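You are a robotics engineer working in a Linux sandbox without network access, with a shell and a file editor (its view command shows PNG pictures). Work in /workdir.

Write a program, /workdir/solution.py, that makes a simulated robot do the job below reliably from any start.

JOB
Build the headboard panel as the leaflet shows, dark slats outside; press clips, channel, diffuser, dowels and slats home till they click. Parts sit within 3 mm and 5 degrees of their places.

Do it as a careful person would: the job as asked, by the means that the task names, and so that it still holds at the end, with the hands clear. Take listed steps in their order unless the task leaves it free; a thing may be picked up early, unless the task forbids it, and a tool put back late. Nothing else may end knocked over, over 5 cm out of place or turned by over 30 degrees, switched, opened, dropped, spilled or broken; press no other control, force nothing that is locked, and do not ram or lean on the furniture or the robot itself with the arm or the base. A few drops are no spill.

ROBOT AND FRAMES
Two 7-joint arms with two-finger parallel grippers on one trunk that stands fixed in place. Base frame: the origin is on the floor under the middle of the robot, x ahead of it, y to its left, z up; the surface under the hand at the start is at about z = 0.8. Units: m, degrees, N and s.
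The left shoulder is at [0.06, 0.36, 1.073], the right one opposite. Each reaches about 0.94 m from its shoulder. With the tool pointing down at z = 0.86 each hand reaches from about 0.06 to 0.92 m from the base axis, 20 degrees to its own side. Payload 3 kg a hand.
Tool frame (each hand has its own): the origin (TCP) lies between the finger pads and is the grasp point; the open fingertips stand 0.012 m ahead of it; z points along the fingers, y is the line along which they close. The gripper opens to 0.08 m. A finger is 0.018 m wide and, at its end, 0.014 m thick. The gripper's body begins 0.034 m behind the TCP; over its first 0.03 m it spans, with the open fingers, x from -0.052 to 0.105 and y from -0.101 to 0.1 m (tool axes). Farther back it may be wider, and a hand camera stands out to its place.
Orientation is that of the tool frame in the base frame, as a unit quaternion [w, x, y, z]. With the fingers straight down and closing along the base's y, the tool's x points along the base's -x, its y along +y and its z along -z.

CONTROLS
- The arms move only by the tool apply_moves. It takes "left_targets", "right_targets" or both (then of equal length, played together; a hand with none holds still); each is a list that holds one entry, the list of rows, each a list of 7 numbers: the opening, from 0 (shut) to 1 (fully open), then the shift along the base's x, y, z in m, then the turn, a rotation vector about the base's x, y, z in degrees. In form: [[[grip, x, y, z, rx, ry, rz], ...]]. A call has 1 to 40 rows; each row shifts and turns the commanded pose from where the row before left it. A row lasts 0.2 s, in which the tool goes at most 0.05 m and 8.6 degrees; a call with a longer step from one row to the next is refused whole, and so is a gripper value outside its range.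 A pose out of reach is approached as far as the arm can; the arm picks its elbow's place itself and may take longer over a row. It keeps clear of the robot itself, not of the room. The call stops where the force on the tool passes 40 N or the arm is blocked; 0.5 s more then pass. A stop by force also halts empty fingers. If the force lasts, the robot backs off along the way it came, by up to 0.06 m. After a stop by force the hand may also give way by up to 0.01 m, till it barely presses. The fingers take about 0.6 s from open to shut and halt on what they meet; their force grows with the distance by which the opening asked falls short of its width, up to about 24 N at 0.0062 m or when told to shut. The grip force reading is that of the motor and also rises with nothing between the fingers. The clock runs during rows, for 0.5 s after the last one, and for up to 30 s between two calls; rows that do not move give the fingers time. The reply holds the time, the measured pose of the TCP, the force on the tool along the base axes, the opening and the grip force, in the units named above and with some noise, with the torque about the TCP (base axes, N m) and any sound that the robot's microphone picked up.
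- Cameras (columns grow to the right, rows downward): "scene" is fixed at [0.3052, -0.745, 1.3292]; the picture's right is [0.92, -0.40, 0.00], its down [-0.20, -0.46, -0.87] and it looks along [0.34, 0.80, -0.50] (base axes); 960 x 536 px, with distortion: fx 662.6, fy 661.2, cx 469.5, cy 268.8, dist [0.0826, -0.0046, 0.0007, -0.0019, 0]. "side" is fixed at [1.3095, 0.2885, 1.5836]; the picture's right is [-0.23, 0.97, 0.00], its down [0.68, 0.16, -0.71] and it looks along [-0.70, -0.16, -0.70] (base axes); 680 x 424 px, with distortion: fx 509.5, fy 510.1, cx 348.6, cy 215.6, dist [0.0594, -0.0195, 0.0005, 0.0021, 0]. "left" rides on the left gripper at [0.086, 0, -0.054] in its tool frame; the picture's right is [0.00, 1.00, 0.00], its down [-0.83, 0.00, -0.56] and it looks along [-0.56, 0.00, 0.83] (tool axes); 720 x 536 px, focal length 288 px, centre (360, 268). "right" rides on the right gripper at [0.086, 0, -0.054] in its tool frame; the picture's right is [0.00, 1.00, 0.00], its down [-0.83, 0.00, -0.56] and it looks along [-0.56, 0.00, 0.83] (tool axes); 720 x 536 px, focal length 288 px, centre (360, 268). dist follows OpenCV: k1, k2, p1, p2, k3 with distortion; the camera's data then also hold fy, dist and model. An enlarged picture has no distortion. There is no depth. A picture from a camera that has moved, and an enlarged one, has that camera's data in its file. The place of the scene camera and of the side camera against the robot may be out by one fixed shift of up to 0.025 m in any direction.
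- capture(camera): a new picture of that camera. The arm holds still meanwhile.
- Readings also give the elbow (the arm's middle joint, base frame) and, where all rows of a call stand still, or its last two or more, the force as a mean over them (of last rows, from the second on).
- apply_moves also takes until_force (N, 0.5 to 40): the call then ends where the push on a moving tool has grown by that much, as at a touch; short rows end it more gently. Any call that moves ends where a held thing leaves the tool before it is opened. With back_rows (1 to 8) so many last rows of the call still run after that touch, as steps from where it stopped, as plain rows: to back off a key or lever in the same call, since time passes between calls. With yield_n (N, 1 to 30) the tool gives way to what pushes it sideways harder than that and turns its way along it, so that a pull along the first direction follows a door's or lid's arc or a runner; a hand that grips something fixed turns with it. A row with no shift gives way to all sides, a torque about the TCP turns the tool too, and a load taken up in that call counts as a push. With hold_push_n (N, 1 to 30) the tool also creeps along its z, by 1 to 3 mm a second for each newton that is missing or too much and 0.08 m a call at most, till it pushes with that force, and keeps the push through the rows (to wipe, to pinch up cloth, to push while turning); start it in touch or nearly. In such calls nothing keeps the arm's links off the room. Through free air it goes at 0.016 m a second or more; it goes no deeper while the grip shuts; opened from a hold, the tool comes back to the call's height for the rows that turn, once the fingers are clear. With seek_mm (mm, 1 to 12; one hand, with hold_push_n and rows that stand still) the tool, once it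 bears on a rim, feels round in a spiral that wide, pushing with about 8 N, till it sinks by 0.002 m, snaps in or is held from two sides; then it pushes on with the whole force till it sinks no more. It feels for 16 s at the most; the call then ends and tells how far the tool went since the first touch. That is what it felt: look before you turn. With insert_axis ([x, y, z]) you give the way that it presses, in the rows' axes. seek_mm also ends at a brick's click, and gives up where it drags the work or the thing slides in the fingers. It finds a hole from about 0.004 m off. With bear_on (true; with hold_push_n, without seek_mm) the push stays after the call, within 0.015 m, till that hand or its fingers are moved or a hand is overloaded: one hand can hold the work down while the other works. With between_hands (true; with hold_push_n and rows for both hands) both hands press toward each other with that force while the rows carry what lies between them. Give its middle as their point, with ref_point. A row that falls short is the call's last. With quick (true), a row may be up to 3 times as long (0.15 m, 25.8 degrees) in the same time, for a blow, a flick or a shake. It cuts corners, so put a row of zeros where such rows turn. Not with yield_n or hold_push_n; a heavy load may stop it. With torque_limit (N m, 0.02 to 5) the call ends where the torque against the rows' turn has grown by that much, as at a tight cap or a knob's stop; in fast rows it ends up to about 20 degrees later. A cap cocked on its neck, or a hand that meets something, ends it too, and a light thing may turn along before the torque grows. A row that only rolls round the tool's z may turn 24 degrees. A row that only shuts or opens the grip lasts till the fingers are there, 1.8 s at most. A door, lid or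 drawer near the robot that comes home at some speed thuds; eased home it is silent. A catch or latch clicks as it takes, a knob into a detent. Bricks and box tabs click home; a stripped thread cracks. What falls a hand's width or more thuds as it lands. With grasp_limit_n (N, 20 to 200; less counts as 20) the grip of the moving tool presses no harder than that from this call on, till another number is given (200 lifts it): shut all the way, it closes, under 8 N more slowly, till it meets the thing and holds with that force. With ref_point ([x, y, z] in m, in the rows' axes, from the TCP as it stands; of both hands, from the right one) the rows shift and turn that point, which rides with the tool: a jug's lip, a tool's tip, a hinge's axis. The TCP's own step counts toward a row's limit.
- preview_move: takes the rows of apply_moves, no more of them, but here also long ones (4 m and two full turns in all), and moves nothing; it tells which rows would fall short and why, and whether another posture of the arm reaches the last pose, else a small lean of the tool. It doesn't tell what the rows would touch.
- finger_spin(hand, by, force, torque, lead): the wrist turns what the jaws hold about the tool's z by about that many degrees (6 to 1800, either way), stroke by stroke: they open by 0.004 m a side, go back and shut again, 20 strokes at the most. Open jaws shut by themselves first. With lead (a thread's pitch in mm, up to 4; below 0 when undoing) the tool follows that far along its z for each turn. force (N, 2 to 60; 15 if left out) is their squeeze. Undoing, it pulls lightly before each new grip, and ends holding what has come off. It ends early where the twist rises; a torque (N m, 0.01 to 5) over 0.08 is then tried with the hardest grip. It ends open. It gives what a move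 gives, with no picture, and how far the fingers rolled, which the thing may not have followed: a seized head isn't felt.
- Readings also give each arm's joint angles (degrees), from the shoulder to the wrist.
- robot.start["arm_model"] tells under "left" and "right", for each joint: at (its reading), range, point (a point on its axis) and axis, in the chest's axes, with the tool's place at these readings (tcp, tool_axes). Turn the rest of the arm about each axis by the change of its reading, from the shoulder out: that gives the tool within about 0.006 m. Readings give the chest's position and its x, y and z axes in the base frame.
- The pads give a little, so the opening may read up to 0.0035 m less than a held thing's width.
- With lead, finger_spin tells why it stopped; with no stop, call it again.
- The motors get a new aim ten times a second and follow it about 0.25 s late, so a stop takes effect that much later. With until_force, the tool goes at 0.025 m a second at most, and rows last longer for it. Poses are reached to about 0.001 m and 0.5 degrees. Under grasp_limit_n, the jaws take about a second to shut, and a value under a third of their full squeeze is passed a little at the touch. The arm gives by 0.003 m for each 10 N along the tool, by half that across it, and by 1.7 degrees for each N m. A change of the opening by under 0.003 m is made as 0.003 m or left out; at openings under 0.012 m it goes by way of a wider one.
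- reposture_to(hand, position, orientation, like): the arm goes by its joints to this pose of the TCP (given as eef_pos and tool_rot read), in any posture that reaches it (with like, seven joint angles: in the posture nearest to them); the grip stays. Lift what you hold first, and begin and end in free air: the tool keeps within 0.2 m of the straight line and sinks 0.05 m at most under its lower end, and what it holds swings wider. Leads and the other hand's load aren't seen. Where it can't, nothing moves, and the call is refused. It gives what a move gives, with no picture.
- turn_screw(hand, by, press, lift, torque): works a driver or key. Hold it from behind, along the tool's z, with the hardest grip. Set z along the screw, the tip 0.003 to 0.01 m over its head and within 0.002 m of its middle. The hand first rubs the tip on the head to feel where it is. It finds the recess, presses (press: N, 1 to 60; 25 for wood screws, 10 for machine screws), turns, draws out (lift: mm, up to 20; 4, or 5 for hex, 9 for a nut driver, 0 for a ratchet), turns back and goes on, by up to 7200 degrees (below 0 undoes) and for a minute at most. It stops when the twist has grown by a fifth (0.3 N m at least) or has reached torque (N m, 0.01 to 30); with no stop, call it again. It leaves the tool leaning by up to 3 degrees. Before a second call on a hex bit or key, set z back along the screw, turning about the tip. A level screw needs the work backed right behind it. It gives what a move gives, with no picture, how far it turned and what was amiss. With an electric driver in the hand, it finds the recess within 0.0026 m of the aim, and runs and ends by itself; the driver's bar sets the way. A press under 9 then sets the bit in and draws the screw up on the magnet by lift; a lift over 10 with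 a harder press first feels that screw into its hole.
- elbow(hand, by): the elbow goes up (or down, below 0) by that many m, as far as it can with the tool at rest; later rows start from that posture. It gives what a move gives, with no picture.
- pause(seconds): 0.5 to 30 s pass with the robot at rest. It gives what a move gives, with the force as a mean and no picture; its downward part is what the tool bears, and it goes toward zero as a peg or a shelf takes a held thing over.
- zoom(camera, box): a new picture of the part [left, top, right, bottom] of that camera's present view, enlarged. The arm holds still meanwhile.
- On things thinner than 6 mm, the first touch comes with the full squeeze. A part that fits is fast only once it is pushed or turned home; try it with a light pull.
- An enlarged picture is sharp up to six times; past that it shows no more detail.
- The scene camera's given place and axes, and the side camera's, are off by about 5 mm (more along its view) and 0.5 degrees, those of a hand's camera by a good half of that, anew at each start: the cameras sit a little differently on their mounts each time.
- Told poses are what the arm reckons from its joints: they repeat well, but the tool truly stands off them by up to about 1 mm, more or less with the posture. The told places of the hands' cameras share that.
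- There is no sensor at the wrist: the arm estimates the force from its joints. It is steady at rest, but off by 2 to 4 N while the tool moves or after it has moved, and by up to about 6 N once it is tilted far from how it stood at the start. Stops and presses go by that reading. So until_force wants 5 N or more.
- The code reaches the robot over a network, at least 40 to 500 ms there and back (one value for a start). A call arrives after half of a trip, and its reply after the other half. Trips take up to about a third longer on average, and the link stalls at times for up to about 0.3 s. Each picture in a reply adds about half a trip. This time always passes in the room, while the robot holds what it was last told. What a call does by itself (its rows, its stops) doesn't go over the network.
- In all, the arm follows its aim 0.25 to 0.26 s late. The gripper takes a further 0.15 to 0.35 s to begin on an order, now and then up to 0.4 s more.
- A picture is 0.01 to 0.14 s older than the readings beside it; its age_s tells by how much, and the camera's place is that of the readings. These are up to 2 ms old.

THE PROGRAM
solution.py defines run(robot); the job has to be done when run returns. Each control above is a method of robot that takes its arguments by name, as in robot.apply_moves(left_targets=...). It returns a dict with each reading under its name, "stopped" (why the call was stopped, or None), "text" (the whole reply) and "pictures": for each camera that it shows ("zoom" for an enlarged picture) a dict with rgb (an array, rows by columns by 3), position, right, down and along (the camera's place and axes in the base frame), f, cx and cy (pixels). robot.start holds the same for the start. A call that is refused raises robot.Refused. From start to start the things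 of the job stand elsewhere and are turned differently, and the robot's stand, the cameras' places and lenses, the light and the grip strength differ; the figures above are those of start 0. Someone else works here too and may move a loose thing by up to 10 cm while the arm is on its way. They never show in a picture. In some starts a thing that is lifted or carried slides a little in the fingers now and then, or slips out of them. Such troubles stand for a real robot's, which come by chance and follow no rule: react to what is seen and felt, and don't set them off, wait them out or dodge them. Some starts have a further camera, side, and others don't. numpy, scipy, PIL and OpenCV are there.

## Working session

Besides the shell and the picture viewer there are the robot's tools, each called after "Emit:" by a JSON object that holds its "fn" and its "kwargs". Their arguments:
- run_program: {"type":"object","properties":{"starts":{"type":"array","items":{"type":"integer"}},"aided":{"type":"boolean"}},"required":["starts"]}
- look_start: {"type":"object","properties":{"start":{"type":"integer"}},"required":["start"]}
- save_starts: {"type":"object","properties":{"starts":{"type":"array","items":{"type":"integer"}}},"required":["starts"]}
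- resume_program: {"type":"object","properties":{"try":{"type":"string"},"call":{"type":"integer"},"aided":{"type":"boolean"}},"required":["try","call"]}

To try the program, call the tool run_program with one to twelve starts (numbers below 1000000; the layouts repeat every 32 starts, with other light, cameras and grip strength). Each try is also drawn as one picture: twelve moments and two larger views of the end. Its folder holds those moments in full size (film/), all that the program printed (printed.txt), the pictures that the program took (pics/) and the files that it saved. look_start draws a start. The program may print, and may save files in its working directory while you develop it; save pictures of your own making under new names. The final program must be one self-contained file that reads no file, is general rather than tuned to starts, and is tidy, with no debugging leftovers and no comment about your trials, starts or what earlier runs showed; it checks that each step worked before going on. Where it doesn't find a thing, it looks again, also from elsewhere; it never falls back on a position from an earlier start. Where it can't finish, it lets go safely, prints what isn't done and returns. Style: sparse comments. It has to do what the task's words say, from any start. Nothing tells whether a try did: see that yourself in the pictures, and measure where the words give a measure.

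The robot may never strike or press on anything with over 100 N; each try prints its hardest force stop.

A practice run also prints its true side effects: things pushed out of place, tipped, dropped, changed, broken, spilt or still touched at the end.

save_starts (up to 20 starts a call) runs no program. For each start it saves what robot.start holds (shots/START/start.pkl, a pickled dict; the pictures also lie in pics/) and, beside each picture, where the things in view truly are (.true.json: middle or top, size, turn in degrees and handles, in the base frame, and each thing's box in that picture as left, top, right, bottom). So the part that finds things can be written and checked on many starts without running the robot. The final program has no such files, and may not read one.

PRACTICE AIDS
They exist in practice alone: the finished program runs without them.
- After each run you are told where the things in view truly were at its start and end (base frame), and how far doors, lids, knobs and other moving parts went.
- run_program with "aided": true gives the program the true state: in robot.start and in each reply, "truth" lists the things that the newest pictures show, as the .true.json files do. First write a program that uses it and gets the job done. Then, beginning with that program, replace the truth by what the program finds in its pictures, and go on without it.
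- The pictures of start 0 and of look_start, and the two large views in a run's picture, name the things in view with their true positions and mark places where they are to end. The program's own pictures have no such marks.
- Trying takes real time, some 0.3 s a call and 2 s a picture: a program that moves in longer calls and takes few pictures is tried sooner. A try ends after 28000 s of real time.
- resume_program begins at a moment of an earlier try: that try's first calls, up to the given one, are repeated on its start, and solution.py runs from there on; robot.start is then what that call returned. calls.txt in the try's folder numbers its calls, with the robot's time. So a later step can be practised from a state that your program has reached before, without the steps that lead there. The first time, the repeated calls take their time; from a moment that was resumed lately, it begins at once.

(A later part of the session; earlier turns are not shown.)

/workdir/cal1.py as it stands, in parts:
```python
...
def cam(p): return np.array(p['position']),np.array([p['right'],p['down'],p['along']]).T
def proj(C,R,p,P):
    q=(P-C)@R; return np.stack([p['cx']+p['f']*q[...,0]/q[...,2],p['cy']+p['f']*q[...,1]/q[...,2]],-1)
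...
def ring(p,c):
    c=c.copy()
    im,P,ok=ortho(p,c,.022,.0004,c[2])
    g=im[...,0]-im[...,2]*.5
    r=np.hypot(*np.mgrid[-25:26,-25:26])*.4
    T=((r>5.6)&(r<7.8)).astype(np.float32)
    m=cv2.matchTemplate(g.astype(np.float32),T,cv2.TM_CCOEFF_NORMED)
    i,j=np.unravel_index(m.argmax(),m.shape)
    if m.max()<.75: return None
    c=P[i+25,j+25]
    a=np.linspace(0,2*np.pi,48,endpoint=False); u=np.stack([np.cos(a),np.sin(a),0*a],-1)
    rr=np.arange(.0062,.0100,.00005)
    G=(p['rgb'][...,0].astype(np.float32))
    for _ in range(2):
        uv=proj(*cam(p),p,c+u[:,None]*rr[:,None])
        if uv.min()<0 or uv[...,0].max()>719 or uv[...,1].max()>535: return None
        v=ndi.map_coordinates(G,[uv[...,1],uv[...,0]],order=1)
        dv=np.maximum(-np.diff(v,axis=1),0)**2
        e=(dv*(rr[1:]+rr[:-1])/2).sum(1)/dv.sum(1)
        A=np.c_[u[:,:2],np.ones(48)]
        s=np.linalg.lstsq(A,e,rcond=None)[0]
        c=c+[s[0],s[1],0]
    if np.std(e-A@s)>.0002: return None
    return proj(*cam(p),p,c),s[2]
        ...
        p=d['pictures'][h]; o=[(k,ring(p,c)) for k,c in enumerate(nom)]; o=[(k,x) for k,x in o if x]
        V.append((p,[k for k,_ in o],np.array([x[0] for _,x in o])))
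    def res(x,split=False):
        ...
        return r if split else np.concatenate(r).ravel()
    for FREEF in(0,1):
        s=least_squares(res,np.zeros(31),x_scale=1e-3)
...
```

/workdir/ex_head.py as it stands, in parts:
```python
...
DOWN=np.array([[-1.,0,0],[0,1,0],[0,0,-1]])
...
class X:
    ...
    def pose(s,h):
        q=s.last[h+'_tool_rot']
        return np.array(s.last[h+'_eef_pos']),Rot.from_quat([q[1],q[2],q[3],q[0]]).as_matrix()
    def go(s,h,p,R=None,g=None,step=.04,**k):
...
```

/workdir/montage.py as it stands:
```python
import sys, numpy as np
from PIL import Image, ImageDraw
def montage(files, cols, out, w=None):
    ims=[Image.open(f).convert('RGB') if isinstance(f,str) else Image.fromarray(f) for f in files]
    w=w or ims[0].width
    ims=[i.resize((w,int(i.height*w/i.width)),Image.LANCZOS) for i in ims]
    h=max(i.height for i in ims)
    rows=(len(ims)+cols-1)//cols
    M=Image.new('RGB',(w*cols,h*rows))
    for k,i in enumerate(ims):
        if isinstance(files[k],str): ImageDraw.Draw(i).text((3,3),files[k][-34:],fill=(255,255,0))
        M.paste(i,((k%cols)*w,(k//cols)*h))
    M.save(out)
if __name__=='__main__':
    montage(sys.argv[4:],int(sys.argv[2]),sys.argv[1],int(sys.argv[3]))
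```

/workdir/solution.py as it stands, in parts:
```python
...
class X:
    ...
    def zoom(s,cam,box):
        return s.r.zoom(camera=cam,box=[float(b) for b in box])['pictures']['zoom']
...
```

```bash
cd /workdir; sed -i 's/        V.append((p,/        if o: V.append((p,/; s/for FREEF in(0,1)/for FREEF in(0,)/; s/ortho(p,c,.022,.0004/ortho(p,c,.024,.0004/' cal1.py; python3 cal1.py | sed 's/np.float64//g'
```

```text
right rot [ 0.2  -0.09  0.02] t [ 0.03 -3.2   4.43] f 8.049044927549188 rms mm 0.1828308254948931
[[632.09 632.07 632.04 632.02 752.05 752.01 752.07 752.12]
 [-54.66  -2.64 101.36 153.49 -54.67  -2.67 101.33 153.44]
 [826.49 826.63 826.76 826.66 826.7  826.8  826.84 826.82]]
[(8, [0.25, -0.05], (0.04)), (8, [0.23, -0.13], (0.05)), (8, [-0.13, 0.03], (0.09)), (8, [-0.01, 0.09], (0.06)), (7, [0.07, -0.07], (0.07)), (7, [0.03, 0.05], (0.12)), (7, [-0.3, 0.2], (0.08)), (7, [0.14, -0.27], (0.09)), (6, [0.05, 0.07], (0.08)), (8, [-0.33, 0.08], (0.07))]
left rot [-0.03 -0.01 -0.01] t [-0.49  2.37 -3.21] f 1.2153209369288332e-17 rms mm 5.919599090555227e-09
[[630.   630.   630.   632.16 749.43 749.2  749.35 749.63]
 [-54.    -2.   102.   152.61 -51.5   -0.35 101.37 152.36]
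 [831.   831.   831.   830.59 829.67 830.22 830.51 830.12]]
[(5, [0.0, -0.0], (0.0))]
```

```bash
cd /workdir; python3 - <<'EOF'
s=open('cal1.py').read()
s=s.replace("dv=np.maximum(-np.diff(v,axis=1),0)**2","dv=-np.diff(ndi.gaussian_filter1d(v,4,axis=1),axis=1); dv=np.maximum(dv-.5*dv.max(1,keepdims=True),0)+1e-9")
s=s.replace("m.max()<.75","m.max()<.6").replace(">.0002:",">.0003:")
open('cal1.py','w').write(s)
EOF
python3 cal1.py | sed 's/np.float64//g'
```

```text
right rot [ 0.2  -0.09  0.02] t [ 0.03 -3.2   4.43] f -8.04851371016928 rms mm 0.18299463058545215
[[632.09 632.07 632.04 632.02 752.05 752.01 752.07 752.11]
 [-54.66  -2.64 101.36 153.48 -54.67  -2.67 101.33 153.44]
 [826.49 826.64 826.76 826.67 826.7  826.81 826.84 826.83]]
[(8, [0.26, -0.04], (0.04)), (8, [0.22, -0.13], (0.06)), (8, [-0.12, 0.03], (0.1)), (8, [-0.01, 0.09], (0.06)), (7, [0.07, -0.07], (0.07)), (7, [0.03, 0.05], (0.12)), (7, [-0.31, 0.2], (0.08)), (7, [0.15, -0.27], (0.1)), (6, [0.05, 0.07], (0.08)), (8, [-0.33, 0.08], (0.07))]
left rot [-0.07  0.19 -0.19] t [-1.74  0.68 -6.56] f 11.157543631469316 rms mm 0.09768113876255968
[[629.47 629.38 629.17 629.06 749.28 749.25 749.13 749.  ]
 [-53.9   -1.96 101.96 153.92 -53.69  -1.78 102.15 154.14]
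 [827.02 827.   826.99 827.04 827.07 827.02 826.98 827.  ]]
[(8, [-0.01, -0.29], (0.04)), (8, [-0.04, 0.06], (0.03)), (7, [-0.05, 0.09], (0.04)), (8, [0.05, 0.07], (0.03)), (7, [0.04, 0.09], (0.05)), (8, [-0.04, -0.04], (0.07)), (7, [-0.05, -0.03], (0.04)), (7, [0.05, 0.01], (0.05)), (6, [0.05, 0.02], (0.09)), (8, [-0.01, 0.05], (0.03))]
```

```bash
cd /workdir
cat ex_head.py > solution.py; cat >> solution.py <<'EOF'
def run(robot):
    x=X(robot); h='right'
    T=np.array([0.62,-0.05,0.87])
    def show(tag):
        p,R=x.pose(h); print(tag,np.round((p-T)*1e3,1),np.round(Rot.from_matrix(R@DOWN.T).as_rotvec(degrees=True),2),x.last[h+'_wrist_force'],x.last['clock'],x.last['stopped'])
    def mv(rows,**k):
        x.last=robot.apply_moves(right_targets=[[[float(v) for v in r] for r in rows]],**k)
    x.go(h,T,DOWN,g=0)
    for i in range(2): x.last=robot.pause(seconds=.5); show('pause')
    for i in range(4): mv([[0,0,0,0,0,0,0]]); show('zero')
    for i in range(6): mv([[0,.0003,0,0,0,0,0]]); show('x+.3')
    for i in range(6): mv([[0,0,-.0003,0,0,0,0]]); show('y-.3')
    for i in range(6): mv([[0,0,0,0,0,0,.15]]); show('rz.15')
    for i in range(6):
        p,R=x.pose(h); mv([[0,*(T-p),*Rot.from_matrix(DOWN@R.T).as_rotvec(degrees=True)]]); show('corr')
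    for i in range(4):
        p,R=x.pose(h); mv([[0,*(T-p),*Rot.from_matrix(DOWN@R.T).as_rotvec(degrees=True)]]+[[0]*7]*3); show('corr+still')
    for i in range(4): mv([[0,0,0,-.005,0,0,0]]); show('z-5')
    for i in range(3):
        mv([[0,0,0,-.002,0,0,0]]*10,until_force=6); show('touch'); 
        x.last=robot.pause(seconds=.5); show('pause')
        mv([[0,0,0,.005,0,0,0]]); show('up5')
    mv([[0,0,0,-.001,0,0,0]]*10,until_force=6); show('touch'); print(x.last['text'])
    for f in (5,10,20,30):
        mv([[0]*7]*8,hold_push_n=f); show('hold%d'%f)
    print(x.last['text'])
    mv([[0,0,0,.02,0,0,0]]); show('up')
    mv([[0,0,0,-.001,0,0,0]]*40); show('plain'); print(x.last['text'])
    mv([[0,0,0,.02,0,0,0]]); show('up')
EOF
```

```text
(no output)
```

Emit:
{"fn": "run_program", "kwargs": {"starts": [0]}}

```text
start 0: the program ran to its end; ended at 65 s after 56 calls; force stops 1, the hardest at 42 N; side effects: none; picture: runs/005_start0/film.png
truly, at the start (base frame, m): oak edge rail middle [0.69, -0.295, 0.82], turned 0.0 degrees; oak edge rail middle [0.69, -0.35, 0.82], turned 0.0 degrees; yellow diode bar middle [0.69, -0.189, 0.813], turned -96.0 degrees; steel channel clip middle [0.525, -0.082, 0.808], turned -97.0 degrees; steel channel clip middle [0.568, -0.179, 0.817], turned -54.0 degrees; aluminium light channel middle [0.725, -0.135, 0.816], turned -90.0 degrees; opal diffuser middle [0.725, -0.239, 0.815], turned -90.0 degrees; slat dowel middle [0.557, 0.525, 0.805], turned 105.0 degrees; slat dowel middle [0.784, 0.536, 0.805], turned 42.0 degrees; slat dowel middle [0.643, 0.421, 0.814], turned 80.0 degrees; slat dowel middle [0.668, 0.51, 0.805], turned 162.0 degrees; slat dowel middle [0.532, 0.24, 0.811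], turned 143.0 degrees; slat dowel middle [0.548, 0.301, 0.814], turned 14.0 degrees; slat dowel middle [0.601, 0.326, 0.814], turned -22.0 degrees; slat dowel middle [0.526, 0.016, 0.805], turned 16.0 degrees; pale oak slat middle [0.766, 0.444, 0.818], turned 106.0 degrees
truly, at the end (base frame, m): oak edge rail middle [0.69, -0.295, 0.82], turned 0.0 degrees; oak edge rail middle [0.69, -0.35, 0.82], turned 0.0 degrees; yellow diode bar middle [0.69, -0.189, 0.813], turned -96.0 degrees; steel channel clip middle [0.525, -0.082, 0.808], turned -97.0 degrees; steel channel clip middle [0.568, -0.179, 0.817], turned -54.0 degrees; aluminium light channel middle [0.725, -0.135, 0.816], turned -90.0 degrees; opal diffuser middle [0.725, -0.239, 0.815], turned -90.0 degrees; slat dowel middle [0.557, 0.525, 0.805], turned 105.0 degrees; slat dowel middle [0.784, 0.536, 0.805], turned 42.0 degrees; slat dowel middle [0.643, 0.421, 0.814], turned 80.0 degrees; slat dowel middle [0.668, 0.51, 0.805], turned 162.0 degrees; slat dowel middle [0.532, 0.24, 0.81], turned 150.0 degrees; slat dowel middle [0.548, 0.301, 0.814], turned 14.0 degrees; slat dowel middle [0.601, 0.326, 0.814], turned -22.0 degrees; slat dowel middle [0.526, 0.016, 0.805], turned 16.0 degrees; pale oak slat middle [0.766, 0.444, 0.818], turned 106.0 degrees
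] [-0.2, 1.3, 3.5] 51.2 None
hold10 [ -0.3   0.3 -30.6] [ 0.11 -0.34  0.34] [-2.4, -0.2, 9.5] 53.4 None
hold20 [ -0.3   0.3 -30.6] [ 0.11 -0.34  0.34] [-6.9, -3.0, 21.2] 55.6 None
hold30 [ -0.2   0.3 -30.6] [ 0.11 -0.23  0.34] [-10.8, -5.4, 31.4] 57.8 None
clock: 57.8
left_eef_pos: [0.5807, 0.3544, 1.0757]
left_tool_rot: [0.0, 0.0, 1.0, 0.0]
left_wrist_force: [0.8, 1.5, -0.7]
left_mean force: [0.77, 1.55, -0.67]
left_wrist_torque: [-0.06, 0.1, -0.01]
left_gripper_width: 0.08
left_grasp_force: 0.0
left_joint angles: [0.8, -4.5, -0.2, 123.3, 0.0, 61.2, 0.6]
left_elbow: [0.1171, 0.3589, 1.3949]
right_eef_pos: [0.6198, -0.0497, 0.8394]
right_tool_rot: [0.002, -0.003, 1.0, 0.001]
right_wrist_force: [-10.8, -5.4, 31.4]
right_mean force: [-10.07, -4.97, 29.5]
right_wrist_torque: [-0.25, 0.38, 0.05]
right_gripper_width: 0.0
right_grasp_force: 14.4
right_joint angles: [22.2, 34.1, 7.2, 106.6, -6.4, 39.5, 32.8]
right_elbow: [0.2831, -0.2579, 1.2891]
right joints allow a turn about the tool's z of: [120.0, -270.0]
chest position: [-0.001, -0.0003, 1.073]
chest axes: [[1.0, 0.0, 0.001], [0.0, 1.0, 0.0001], [-0.001, -0.0001, 1.0]]
up [ -0.6   0.  -26.1] [ 0.11 -0.46  0.34] [1.2, 1.8, -1.0] 58.6 None
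plain [  0.9  -0.1 -30.6] [ 0.   -0.11  0.34] [-0.7, 0.6, 3.5] 63.9 stopped in row 24 (right hand): the force on the tool passed its limit at 42 N (the readings are from after the stop); the commanded pose is now the measured one
clock: 63.9
left_eef_pos: [0.5816, 0.3547, 1.0753]
left_tool_rot: [0.0, 0.0, 1.0, 0.0]
left_wrist_force: [0.5, -0.5, 0.5]
left_wrist_torque: [0.22, 0.1, 0.03]
left_gripper_width: 0.08
left_grasp_force: 0.1
left_joint angles: [0.8, -4.5, -0.2, 123.3, 0.0, 61.2, 0.6]
left_elbow: [0.1168, 0.3601, 1.395]
right_eef_pos: [0.6209, -0.0501, 0.8394]
right_tool_rot: [0.001, -0.003, 1.0, 0.0]
right_wrist_force: [-0.7, 0.6, 3.5]
right_wrist_torque: [-0.27, 0.19, 0.06]
right_gripper_width: 0.0
right_grasp_force: 14.8
right_joint angles: [22.2, 34.1, 7.1, 106.6, -6.3, 39.7, 32.7]
right_elbow: [0.2831, -0.258, 1.289]
right joints allow a turn about the tool's z of: [120.0, -270.0]
chest position: [-0.0002, 0.0001, 1.0729]
chest axes: [[1.0, 0.0001, 0.0002], [-0.0001, 1.0, 0.0], [-0.0002, 0.0, 1.0]]
stops so far: 1, the hardest at 42 N
stopped in row 24 (right hand): the force on the tool passed its limit at 42 N (the readings are from after the stop); the commanded pose is now the measured one
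up [  0.7   0.2 -11.8] [ 0.   -0.23  0.34] [1.0, 2.2, -0.4] 64.7 None
```

```bash
cd /workdir; grep -v -E '^(left|chest|right_(elbow|joint|tool|grip|grasp))' runs/005*/printed.txt | cut -c1-200 | head -75
```

```text
go right [ 0.62 -0.05  0.87] err [ 0.  -0.3  0.3] [-0.11 -0.11 -0.11] None [-0.3, 1.4, 1.5] 0.0 [21.8, 30.7, 7.7, 106.9, -5.9, 42.8, 32.9] []
pause [-0.2 -0.6  0.1] [ 0.   -0.23 -0.11] [-0.1, 1.5, 1.4] 3.4 None
pause [-0.2 -0.6  0.1] [ 0.   -0.23 -0.11] [-0.2, 1.5, 1.4] 4.5 None
zero [-0.2 -0.6  0.1] [ 0.   -0.23 -0.11] [-0.1, 1.6, 1.4] 5.3 None
zero [-0.2 -0.5  0.1] [ 0.   -0.23 -0.11] [-0.2, 1.6, 1.4] 6.1 None
zero [-0.2 -0.6  0.1] [ 0.   -0.23 -0.11] [-0.1, 1.5, 1.4] 6.9 None
zero [-0.2 -0.5  0.1] [ 0.   -0.23 -0.11] [-0.1, 1.5, 1.4] 7.7 None
x+.3 [-0.2 -0.5  0.1] [ 0.   -0.23 -0.11] [-0.1, 1.5, 1.4] 8.4 None
x+.3 [-0.2 -0.6  0. ] [ 0.   -0.23 -0.11] [-0.2, 1.6, 1.5] 9.2 None
x+.3 [ 0.4 -0.9  0.1] [ 0.   -0.23 -0.11] [-0.6, 1.4, 1.6] 10.0 None
x+.3 [ 0.2 -0.5  0.2] [ 0.   -0.23 -0.11] [-0.6, 1.6, 1.7] 10.8 None
x+.3 [ 1.4 -0.9  0.3] [ 0.   -0.23 -0.11] [-0.8, 1.9, 1.7] 11.6 None
x+.3 [ 1.7 -0.1  0.3] [ 0.   -0.23 -0.11] [-0.9, 1.6, 1.5] 12.4 None
y-.3 [ 1.3 -0.8  0. ] [ 0.   -0.23 -0.11] [-0.8, 1.4, 1.4] 13.2 None
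y-.3 [ 1.4 -0.7  0.2] [ 0.   -0.23 -0.11] [-0.8, 1.4, 1.4] 14.0 None
y-.3 [ 1.3 -0.7  0.1] [ 0.   -0.23 -0.11] [-0.8, 1.4, 1.4] 14.8 None
y-.3 [ 1.4 -0.7  0.1] [ 0.   -0.23 -0.11] [-0.8, 1.4, 1.5] 15.6 None
y-.3 [ 1.8 -2.2  0.2] [ 0.   -0.23 -0.11] [-0.6, 1.2, 1.2] 16.4 None
y-.3 [ 1.8 -2.1  0.2] [ 0.   -0.23 -0.11] [-0.7, 1.3, 1.2] 17.1 None
rz.15 [ 1.8 -2.1  0.2] [ 0.   -0.23 -0.11] [-0.7, 1.3, 1.2] 17.9 None
rz.15 [ 1.8 -2.1  0.2] [ 0.   -0.23  0.34] [-0.5, 1.2, 1.4] 18.7 None
rz.15 [ 1.8 -2.1  0.2] [ 0.   -0.23  0.34] [-0.5, 1.1, 1.3] 19.5 None
rz.15 [ 1.8 -2.1  0.2] [ 0.   -0.23  0.34] [-0.6, 1.1, 1.4] 20.3 None
rz.15 [ 1.8 -2.1  0.2] [ 0.   -0.23  0.34] [-0.5, 1.1, 1.4] 21.1 None
rz.15 [ 1.8 -2.1  0.2] [ 0.   -0.23  0.92] [-0.6, 1.2, 1.5] 21.9 None
corr [-0.5 -0.2  0.2] [ 0.23  0.34 -0.11] [0.4, 1.6, 0.6] 22.7 None
corr [0.1 0.5 0.2] [ 0.   -0.23 -0.11] [0.4, 1.5, 0.6] 23.6 None
corr [ 0.3 -0.5  0.2] [ 0.   -0.23 -0.11] [0.7, 1.7, 0.5] 24.3 None
corr [-0.4 -0.3 -1. ] [-0.34  0.46  0.46] [-0.4, 1.5, 0.0] 25.1 None
corr [0.  0.7 0.4] [ 0.   -0.23 -0.11] [-0.4, 1.0, 0.2] 26.0 None
corr [-0.3 -0.3  0.1] [ 0.   -0.23 -0.11] [-0.1, 1.3, 0.5] 26.8 None
corr+still [ 0.5 -0.1 -0.4] [ 0.23  0.34 -0.11] [-0.7, 1.0, 0.6] 28.2 None
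corr+still [0.2 0.  0.5] [ 0.   -0.23 -0.11] [-1.0, 0.9, 0.2] 29.6 None
corr+still [ 0.   0.  -0.4] [-0.23  0.34  0.23] [-0.6, 1.1, 0.1] 31.0 None
corr+still [0.  0.2 0.7] [ 0.11 -0.34  0.34] [-0.3, 1.1, -0.5] 32.4 None
z-5 [-0.1  0.3 -4.8] [ 0.11 -0.34  0.34] [-0.4, 1.0, -0.4] 33.1 None
z-5 [ 0.2  0.  -9.9] [ 0.11 -0.34  0.34] [0.0, 1.4, 0.1] 33.9 None
z-5 [ -0.1   0.  -14.5] [ 0.11 -0.34  0.34] [-0.1, 1.7, -0.2] 34.7 None
z-5 [  0.    0.2 -19.7] [ 0.11 -0.34  0.34] [0.2, 1.7, -0.5] 35.5 None
touch [  0.2   0.4 -30.5] [ 0.11 -0.34  0.34] [1.5, 2.4, 0.3] 37.7 stopped in row 8 (right hand): the force on the tool changed by as much as was asked; the commanded pose now lies on the row's line, 
pause [  0.2   0.4 -30.5] [ 0.11 -0.34  0.34] [1.4, 2.4, 0.2] 38.8 None
up5 [ -0.1   0.4 -25.6] [ 0.11 -0.34  0.34] [1.8, 1.9, -0.2] 39.6 None
touch [  0.    0.2 -30.4] [ 0.11 -0.34  0.34] [1.6, 1.7, -0.6] 41.2 stopped in row 5 (right hand): the force on the tool changed by as much as was asked; the commanded pose now lies on the row's line,
pause [  0.    0.2 -30.4] [ 0.11 -0.46  0.34] [1.6, 1.7, -0.5] 42.3 None
up5 [  0.    0.2 -25.9] [ 0.11 -0.46  0.34] [1.7, 1.9, -1.1] 43.1 None
touch [ -0.2   0.3 -30.6] [ 0.11 -0.34  0.34] [1.1, 1.8, -0.5] 44.7 stopped in row 5 (right hand): the force on the tool changed by as much as was asked; the commanded pose now lies on the row's line,
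pause [ -0.2   0.3 -30.6] [ 0.11 -0.34  0.34] [1.1, 1.9, -0.5] 45.8 None
up5 [ -0.2   0.1 -25.2] [ 0.11 -0.34  0.34] [0.9, 2.2, -0.9] 46.6 None
touch [ -0.3   0.2 -30.5] [ 0.11 -0.34  0.34] [1.3, 2.1, -0.8] 49.0 stopped in row 9 (right hand): the force on the tool changed by as much as was asked; the commanded pose now lies on the row's line,
clock: 49.0
right_eef_pos: [0.6197, -0.0498, 0.8395]
right_wrist_force: [1.3, 2.1, -0.8]
right_wrist_torque: [-0.09, -0.02, 0.05]
right joints allow a turn about the tool's z of: [120.0, -270.0]
stopped in row 9 (right hand): the force on the tool changed by as much as was asked; the commanded pose now lies on the row's line, as far along as the tool got
hold5 [ -0.3   0.3 -30.6] [ 0.11 -0.34  0.34] [-0.2, 1.3, 3.5] 51.2 None
hold10 [ -0.3   0.3 -30.6] [ 0.11 -0.34  0.34] [-2.4, -0.2, 9.5] 53.4 None
hold20 [ -0.3   0.3 -30.6] [ 0.11 -0.34  0.34] [-6.9, -3.0, 21.2] 55.6 None
hold30 [ -0.2   0.3 -30.6] [ 0.11 -0.23  0.34] [-10.8, -5.4, 31.4] 57.8 None
clock: 57.8
right_eef_pos: [0.6198, -0.0497, 0.8394]
right_wrist_force: [-10.8, -5.4, 31.4]
right_mean force: [-10.07, -4.97, 29.5]
right_wrist_torque: [-0.25, 0.38, 0.05]
right joints allow a turn about the tool's z of: [120.0, -270.0]
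up [ -0.6   0.  -26.1] [ 0.11 -0.46  0.34] [1.2, 1.8, -1.0] 58.6 None
plain [  0.9  -0.1 -30.6] [ 0.   -0.11  0.34] [-0.7, 0.6, 3.5] 63.9 stopped in row 24 (right hand): the force on the tool passed its limit at 42 N (the readings are from after the stop); the commanded
clock: 63.9
right_eef_pos: [0.6209, -0.0501, 0.8394]
right_wrist_force: [-0.7, 0.6, 3.5]
right_wrist_torque: [-0.27, 0.19, 0.06]
right joints allow a turn about the tool's z of: [120.0, -270.0]
stops so far: 1, the hardest at 42 N
stopped in row 24 (right hand): the force on the tool passed its limit at 42 N (the readings are from after the stop); the commanded pose is now the measured one
up [  0.7   0.2 -11.8] [ 0.   -0.23  0.34] [1.0, 2.2, -0.4] 64.7 None
```

```bash
cd /workdir
cat > cal2.py <<'EOF'
from cal1 import *
from montage import montage
CAL={'right':([.2,-.09,.02],[.03,-3.2,4.43]),'left':([-.07,.19,-.19],[-1.74,.68,-6.56])}
Rm=np.array([[0,1,0],[-.8268,0,-.5625],[-.5625,0,.8268]]).T
out=[]
for h in('right','left'):
    F=[d['pictures']['zoom'] for d in D if d['hand']==h and d['tag']=='finger']
    dR=Rot.from_rotvec(np.radians(CAL[h][0])).as_matrix(); t=np.array(CAL[h][1])*1e-3
    M={'right':[.0854,0,-.0546],'left':[.0871,0,-.0536]}[h]
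    C=np.array(M)+Rm@t; R=Rm@dR
    print(h,C*1e3)
    for k,y0 in((3,0),(0,.045)):
        g=np.arange(-300,300)*.00006
        Z,Y=np.meshgrid(g,g+y0,indexing='ij'); P=np.stack([np.full_like(Y,.009),Y,Z],-1)
        uv=proj(C,R,F[k],P).astype(np.float32)
        im=cv2.remap(F[k]['rgb'],uv[...,0],uv[...,1],cv2.INTER_CUBIC)
        im=(255*(im/255.)**.6).astype(np.uint8)
        for v in range(0,600,50): im[v,::4]=(0,255,0); im[::4,v]=(0,255,0)
        out.append(im)
montage(out,4,'m.png',480)
import json
for s in range(6):
    st=pickle.load(open(f'shots/{s}/start.pkl','rb'))
    for h in('left','right'):
        q=st[h+'_tool_rot']; T=Rot.from_quat([*q[1:],q[0]]).as_matrix(); C,R=cam(st['pictures'][h])
        print(s,h,T.T@(C-st[h+'_eef_pos'])*1e3,Rot.from_matrix(Rm.T@T.T@R).as_rotvec(degrees=True),st['pictures'][h]['f'])
EOF
python3 cal2.py
```

```text
right [ 85.55   0.03 -49.14]
left [ 90.23  -1.74 -59.41]
0 left [ 87.1   0.1 -53.6] [ 0.01  0.08 -0.14] 288.1
0 right [ 85.19  -0.1  -54.97] [-0.03  0.04 -0.07] 288.1
1 left [ 85.3   0.2 -53.6] [ 0.06 -0.07 -0.11] 288.1
1 right [ 86.91   0.14 -54.53] [ 0.04 -0.09 -0.02] 288.1
2 left [ 86.7  -0.2 -53.6] [0.07 0.01 0.07] 288.1
2 right [ 85.3   0.  -54.6] [-0.01  0.05  0.05] 288.1
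3 left [ 86.4    0.77 -53.7 ] [ 0.   -0.03  0.05] 288.1
3 right [ 85.7  -0.8 -54.5] [-0.01 -0.    0.06] 288.1
4 left [ 85.5   0.2 -53.8] [-0.06 -0.03 -0.01] 288.1
4 right [ 87.    0.1 -54.4] [-0.08 -0.06  0.01] 288.1
5 left [ 86.6   -0.05 -53.7 ] [-0.02 -0.14  0.05] 288.1
5 right [ 85.7   0.5 -54.4] [-0.06 -0.08  0.09] 288.1
```

View /workdir/m.png

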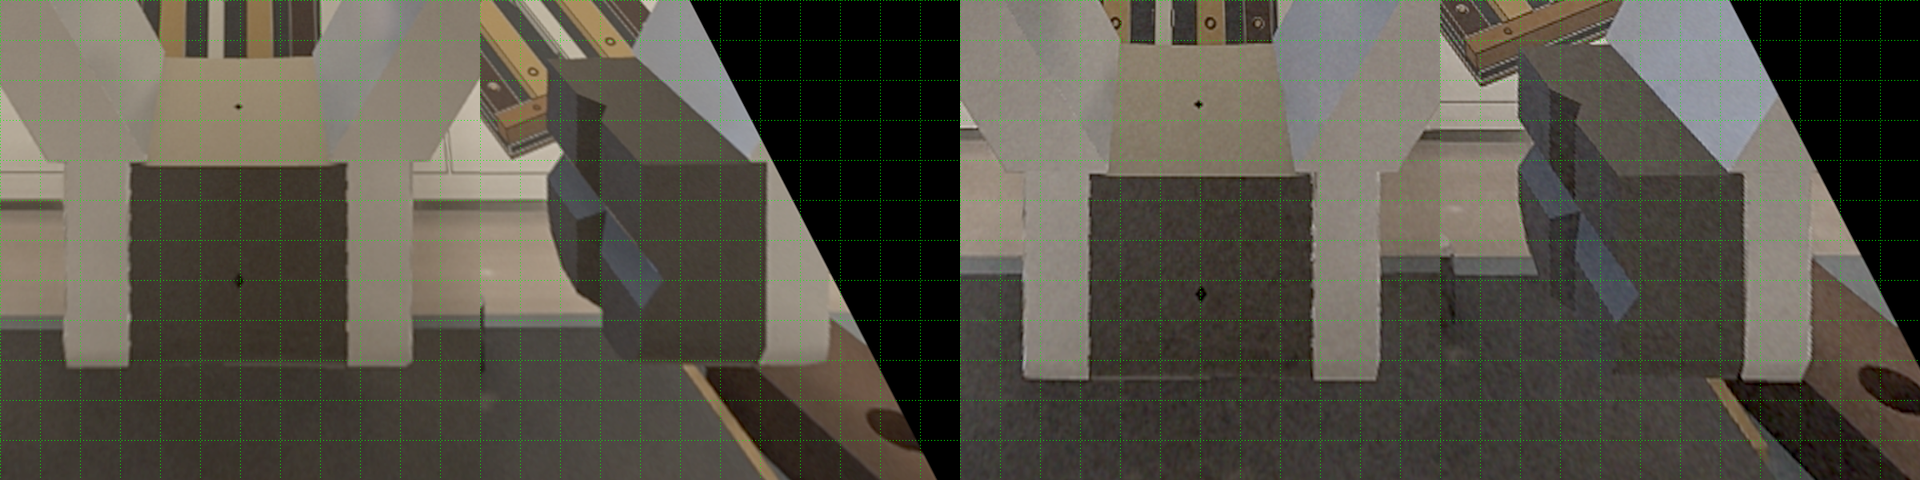

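```bash
cd /workdir; mkdir -p src; cat > src/a_core.py <<'EOF'
"""Assembles the headboard panel: rails, clips, channel, diode bar, diffuser, dowels, slats."""
import cv2
import numpy as np
from scipy import ndimage as ndi
from scipy.optimize import least_squares
from scipy.spatial.transform import Rotation

MM = 1e-3
UP = np.array([0.0, 0.0, 1.0])
DOWN = np.diag([-1.0, 1.0, -1.0])
TIP = 12.4 * MM
LENS = np.array([0.086, 0.0, -0.054])
LENS_AXES = np.array([[0, 1, 0], [-0.82682, 0, -0.56246], [-0.56246, 0, 0.82682]]).T
WIDTH, HEIGHT = 720, 536


class Trouble(Exception):
    pass


def vec(*values):
    return np.array(values, float)


def unit(v):
    return v / np.maximum(np.linalg.norm(v, axis=-1, keepdims=True), 1e-12)


def turn(rotvec):
    return Rotation.from_rotvec(rotvec, degrees=True).as_matrix()


def rotvec(R):
    return Rotation.from_matrix(R).as_rotvec(degrees=True)


def rx(angle):
    return turn([angle, 0, 0])


def ry(angle):
    return turn([0, angle, 0])


def rz(angle):
    return turn([0, 0, angle])


def wrap(angle, period=360.0):
    return (angle + period / 2) % period - period / 2


def heading(v):
    return np.degrees(np.arctan2(v[1], v[0]))


class Pose:
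    def __init__(self, p, R=np.eye(3)):
        self.p, self.R = np.array(p, float), np.array(R, float)

    def __matmul__(self, other):
        if isinstance(other, Pose):
            return Pose(self.p + self.R @ other.p, self.R @ other.R)
        return np.asarray(other) @ self.R.T + self.p

    def inv(self):
        return Pose(-self.R.T @ self.p, self.R.T)

    def moved(self, shift):
        return Pose(self.p + shift, self.R)

    @property
    def yaw(self):
        return heading(self.R[:, 0])


def downward(p, yaw=0.0, tilt=0.0):
    """Tool pose with the fingers down; a positive tilt lifts the camera."""
    return Pose(p, rz(yaw) @ ry(tilt) @ DOWN)


class View:
    """A hand camera's picture together with the pose of that hand."""

    def __init__(self, picture, tool, hand):
        self.rgb = picture["rgb"]
        self.f, self.centre = picture["f"], vec(picture["cx"], picture["cy"])
        self.tool, self.opening = tool, hand.width
        self.camera = tool @ hand.mount
        self.cache = {}

    def project(self, points):
        q = (points - self.camera.p) @ self.camera.R
        depth = np.maximum(q[..., 2], 1e-3)
        return self.centre + self.f * q[..., :2] / depth[..., None], depth

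    def inside(self, uv, margin=2):
        return ((uv > margin) & (uv < vec(WIDTH, HEIGHT) - 1 - margin)).all(-1)

    def ray(self, uv):
        d = (np.asarray(uv, float) - self.centre) / self.f
        return np.concatenate([d, np.ones_like(d[..., :1])], -1) @ self.camera.R.T

    def on_level(self, uv, z):
        d = self.ray(uv)
        return self.camera.p + d * (z - self.camera.p[2]) / d[..., 2:]

    def smooth(self, sigma):
        key = round(max(sigma, 0.6), 1)
        if key not in self.cache:
            self.cache[key] = cv2.GaussianBlur(self.rgb.astype(np.float32), (0, 0), key)
        return self.cache[key]


def sample(image, uv):
    flat = uv.reshape(-1, 2).astype(np.float32)
    count = len(flat)
    flat = np.resize(flat, (count // 1024 + 1, 1024, 2))
    out = cv2.remap(image, flat, None, cv2.INTER_LINEAR, borderMode=cv2.BORDER_REPLICATE)
    return out.reshape((-1,) + image.shape[2:])[:count].reshape(uv.shape[:-1] + image.shape[2:])


def level_grid(low, high, step, z):
    xs, ys = np.arange(low[0], high[0], step), np.arange(low[1], high[1], step)
    return np.stack([*np.meshgrid(xs, ys, indexing="ij"), np.full((len(xs), len(ys)), z)], -1)


EOF
cat > src/c_hand.py <<'EOF'
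class Hand:
    """One arm; keeps track of its commanded pose and of its camera's mount."""

    def __init__(self, robot, name):
        self.robot, self.name = robot, name
        self.side = 1 if name == "left" else -1
        self.shoulder = vec(*robot.start["chest position"]) + robot.start["arm_model"][name]["point"][0]
        self.mount = Pose(LENS, LENS_AXES)
        self.grip, self.clicks = 1.0, 0
        self.read(robot.start)
        self.aim = self.pose

    def read(self, reply):
        w, x, y, z = reply[self.name + "_tool_rot"]
        self.pose = Pose(reply[self.name + "_eef_pos"], Rotation.from_quat([x, y, z, w]).as_matrix())
        self.width = reply[self.name + "_gripper_width"]
        self.force = vec(*reply[self.name + "_wrist_force"])
        self.joints = reply[self.name + "_joint angles"]
        self.stopped, self.text = reply["stopped"], reply["text"]
        self.clicks += self.text.count("click")

    def azimuth(self, p):
        return heading(p - self.shoulder)

    def roll_for(self, p, yaw):
        """Angle of the last joint with the fingers down at this place."""
        return self.side * (yaw - self.azimuth(p))

    @property
    def yaw(self):
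        rough = self.azimuth(self.pose.p) + self.side * self.joints[6]
        return rough + wrap(heading(self.pose.R[:, 1]) - 90 - rough)

    def yaw_for(self, pose):
        """The pose's yaw, unwrapped into the last joint's range, or None."""
        for extra in (0, -360, 360):
            yaw = wrap(heading(pose.R[:, 1]) - 90) + extra
            if -198 < self.roll_for(pose.p, yaw) < 108:
                return yaw
        return None

    def stretch(self, pose):
        """Distance from the shoulder to the wrist; the arm is straight at 0.719 m."""
        flange = pose.p - 0.207 * pose.R[:, 2] - self.shoulder
        along = flange @ pose.R[:, 2]
        return np.hypot(np.linalg.norm(flange - along * pose.R[:, 2]) - 0.088, along)

    def reaches(self, pose, limit=0.700):
        return self.stretch(pose) < limit and self.yaw_for(pose) is not None

    def rows_to(self, start, goal, step, yaw_change=0.0):
        swing = rotvec(goal.R @ (rz(yaw_change) @ start.R).T)
        count = int(max(1, np.ceil(np.linalg.norm(goal.p - start.p) / step),
                        np.ceil((abs(yaw_change) + np.linalg.norm(swing)) / 8)))
        rows, last = [], start.R
        for k in range(1, count + 1):
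            R = rz(yaw_change * k / count) @ turn(rz(-yaw_change) @ swing * k / count) @ start.R
            rows.append([self.grip, *((goal.p - start.p) / count), *rotvec(R @ last.T)])
            last = R
        return rows

    def play(self, rows, **options):
        for first in range(0, len(rows), 40):
            part = [[float(v) for v in row] for row in rows[first:first + 40]]
            self.read(self.robot.apply_moves(**{self.name + "_targets": [part]}, **options))
            if self.stopped:
                self.aim = self.pose
                return False
            for row in part:
                self.aim = Pose(self.aim.p + row[1:4], turn(row[4:]) @ self.aim.R)
        return True

    def go(self, *goals, step=0.04, **options):
        rows, start, yaw = [], self.aim, self.yaw
        for goal in goals:
            new_yaw = self.yaw_for(goal)
            change = 0.0 if new_yaw is None or abs(new_yaw - yaw) < 30 else new_yaw - yaw
            rows += self.rows_to(start, goal, step, change)
            start, yaw = goal, yaw if new_yaw is None else new_yaw
        done = self.play(rows, **options)
        if done and np.linalg.norm(self.pose.p - self.aim.p) > 2.5 * MM:
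            self.aim = self.pose
            done = self.play(self.rows_to(self.aim, goals[-1], step), **options)
        return done

    def wait(self, seconds=0.5):
        self.read(self.robot.pause(seconds=seconds))

    def set_opening(self, width, **options):
        self.grip = float(np.clip(width / 0.08, 0, 1))
        self.play([[self.grip] + [0] * 6] * 3, **options)

    def look(self, points=None, margin=0.0):
        """A picture, enlarged round the given points."""
        box = None
        if points is not None:
            camera = self.pose @ self.mount
            q = (np.reshape(points, (-1, 3)) - camera.p) @ camera.R
            depth = np.maximum(q[:, 2:], 0.02)
            uv, pad = vec(WIDTH, HEIGHT) / 2 + 288.1 * q[:, :2] / depth, 288.1 * margin / depth
            low = np.clip((uv - pad).min(0), 0, [WIDTH, HEIGHT])
            high = np.clip((uv + pad).max(0), 0, [WIDTH, HEIGHT])
            share = max(((high - low) / [WIDTH, HEIGHT]).max(), 1 / 6)
            if share < 0.9:
                size = share * vec(WIDTH, HEIGHT)
                corner = np.clip((low + high - size) / 2, 0, vec(WIDTH, HEIGHT) - size)
                box = [float(v) for v in (*corner, *(corner + size))]
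        if box is None:
            picture = self.robot.capture(camera=self.name)["pictures"][self.name]
        else:
            picture = self.robot.zoom(camera=self.name, box=box)["pictures"]["zoom"]
        axes = np.array([picture["right"], picture["down"], picture["along"]]).T
        view = View(picture, Pose(self.pose.p, Rotation.from_matrix(axes @ LENS_AXES.T).as_matrix()), self)
        view.told = Pose(picture["position"], axes); view.read = self.pose; view.joints = self.joints  # DEV
        return view


EOF
cat > src/d_board.py <<'EOF'
RINGS = MM * np.array([[x, y, 0] for x in (-60, 60) for y in (-104, -52, 52, 104)], float)


def ring_map(view, grid, step):
    radius = np.hypot(*np.mgrid[-12:13, -12:13]) * step
    size = int(10.5 * MM / step)
    template = (abs(radius - 6.7 * MM) < 1.2 * MM).astype(np.float32)[12 - size:13 + size, 12 - size:13 + size]
    uv = view.project(grid)[0]
    rgb = sample(view.smooth(0.7), uv) * view.inside(uv)[..., None]
    warm = np.pad(rgb[..., 0] - 0.6 * rgb[..., 2], size, mode="edge").astype(np.float32)
    return cv2.matchTemplate(warm, template, cv2.TM_CCOEFF_NORMED)


def find_board(view):
    """Rough pose of the board from the pattern of its eight ringed holes."""
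    z, step = 0.827, 1.0 * MM
    grid = level_grid((0.25, -0.45), (0.95, 0.45), step, z)
    score = ring_map(view, grid, step)
    peaks = (score == ndi.maximum_filter(score, 15)) & (score > 0.45)
    spots = (grid[peaks] @ [1, 1j, 0])[np.argsort(-score[peaks])[:40]]
    pattern, best = RINGS @ [1, 1j, 0], (5, None, None)
    for a in spots:
        for b in spots:
            for i, j in ((0, 2), (1, 3), (4, 6), (5, 7)):
                scale = (b - a) / (pattern[j] - pattern[i])
                if 0.85 < abs(scale) < 1.15 and scale.real > 0:
                    gaps = abs(a + (pattern - pattern[i])[:, None] * scale - spots).min(1)
                    votes = np.clip(1 - (gaps / (6 * MM)) ** 2, 0, 1).sum()
                    if votes > best[0]:
                        best = (votes, a - pattern[i] * scale, scale)
    if best[1] is None:
        return None
    _, middle, scale = best
    eye = view.camera.p
    return Pose(eye + (vec(middle.real, middle.imag, z) - eye) / abs(scale), rz(np.angle(scale, deg=True)))


def find_ring(view, guess, search=8 * MM):
    """Pixel of a ring's centre, from its outer edge, or None."""
    step, half = 0.9 * MM, search + 10 * MM
    if not view.inside(view.project(guess)[0]):
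        return None
    grid = level_grid(guess - half, guess + half, step, guess[2])
    score = ring_map(view, grid, step) * (np.linalg.norm(grid - guess, axis=-1) < search)
    if score.max() < 0.5:
        return None
    centre = grid.reshape(-1, 3)[score.argmax()]
    angles = np.linspace(0, 2 * np.pi, 48, endpoint=False)
    out = np.stack([np.cos(angles), np.sin(angles), 0 * angles], -1)
    radii = np.arange(6.3, 10.0, 0.05) * MM
    terms = np.c_[out[:, :2], np.ones(48)]
    for _ in range(3):
        uv = view.project(centre + out[:, None] * radii[:, None])[0]
        if not view.inside(uv).all():
            return None
        fall = -np.diff(ndi.gaussian_filter1d(sample(view.smooth(0.7), uv)[..., 0], 4, axis=1), axis=1)
        fall = np.maximum(fall - 0.5 * fall.max(1, keepdims=True), 0) + 1e-9
        edge = fall @ (radii[1:] + radii[:-1]) / 2 / fall.sum(1)
        fit = np.linalg.lstsq(terms, edge, rcond=None)[0]
        centre = centre + [fit[0], fit[1], 0]
    return view.project(centre)[0] if np.std(edge - terms @ fit) < 0.25 * MM else None


EOF
cat > build.sh <<'EOF'
#!/bin/bash
# build.sh [extra files]: concatenates src/[a-y]_*.py and extras into solution.py
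cd /workdir; cat src/[a-y]_*.py "$@" > solution.py; cp solution.py lib.py; python3 -m py_compile solution.py
EOF
chmod +x build.sh
cat > ex1.py <<'EOF'
import pickle,os
def dump(o,n):
    pickle.dump(o,open(n,'wb'))
def pack(v,tag,h):
    return dict(tag=tag,hand=h.name,rgb=v.rgb,f=v.f,cx=v.centre[0],cy=v.centre[1],tp=v.tool.p,tR=v.tool.R,op=v.opening,told=(v.told.p,v.told.R),read=(v.read.p,v.read.R),joints=v.joints)
def run(robot):
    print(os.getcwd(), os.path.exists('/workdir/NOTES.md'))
    L,R=Hand(robot,'left'),Hand(robot,'right'); D=[]
    for h in (L,R): h.go(downward([.42,h.side*.42,1.10]))
    for h in (R,L):
        s=h.side
        h.go(downward([.48,s*.06,1.10])); h.wait()
        v=h.look(); D.append(pack(v,'first',h))
        B=find_board(v); print(B.p,B.yaw)
        for off,yaw,tilt in (((-.03,0,.17),0,0),((-.02,s*.06,.11),0,0),((0,s*.03,.15),-s*70,0),((-.03,s*.03,.15),s*50,0),((-.05,s*.04,.13),0,-22),((-.06,s*.05,.14),0,15)):
            P=downward(B.p+off,yaw,tilt)
            h.go(P); h.wait(); print(h.name,round(h.stretch(P),3),h.joints,np.round((h.pose.p-P.p)*1e3,1))
            D.append(pack(h.look(B@RINGS,.025),'cal',h))
        for w in (0,.08):
            h.set_opening(w); h.wait()
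            D.append(pack(h.look(h.pose@np.array([[.009,y,0] for y in (-w/2-.013,w/2+.013)]),.008),'finger',h))
        for off in ((-.09,.24),(.05,.26),(.05,.45),(-.09,.43)) if s>0 else ((-.09,-.20),(.05,-.22),(-.03,-.38)):
            h.go(downward(B.p+[*off,.20])); h.wait()
            D.append(pack(h.look(),'survey',h))
        h.go(downward([.42,s*.42,1.10]))
    dump(D,'D.pkl')
EOF
./build.sh ex1.py
```

```text
(no output)
```

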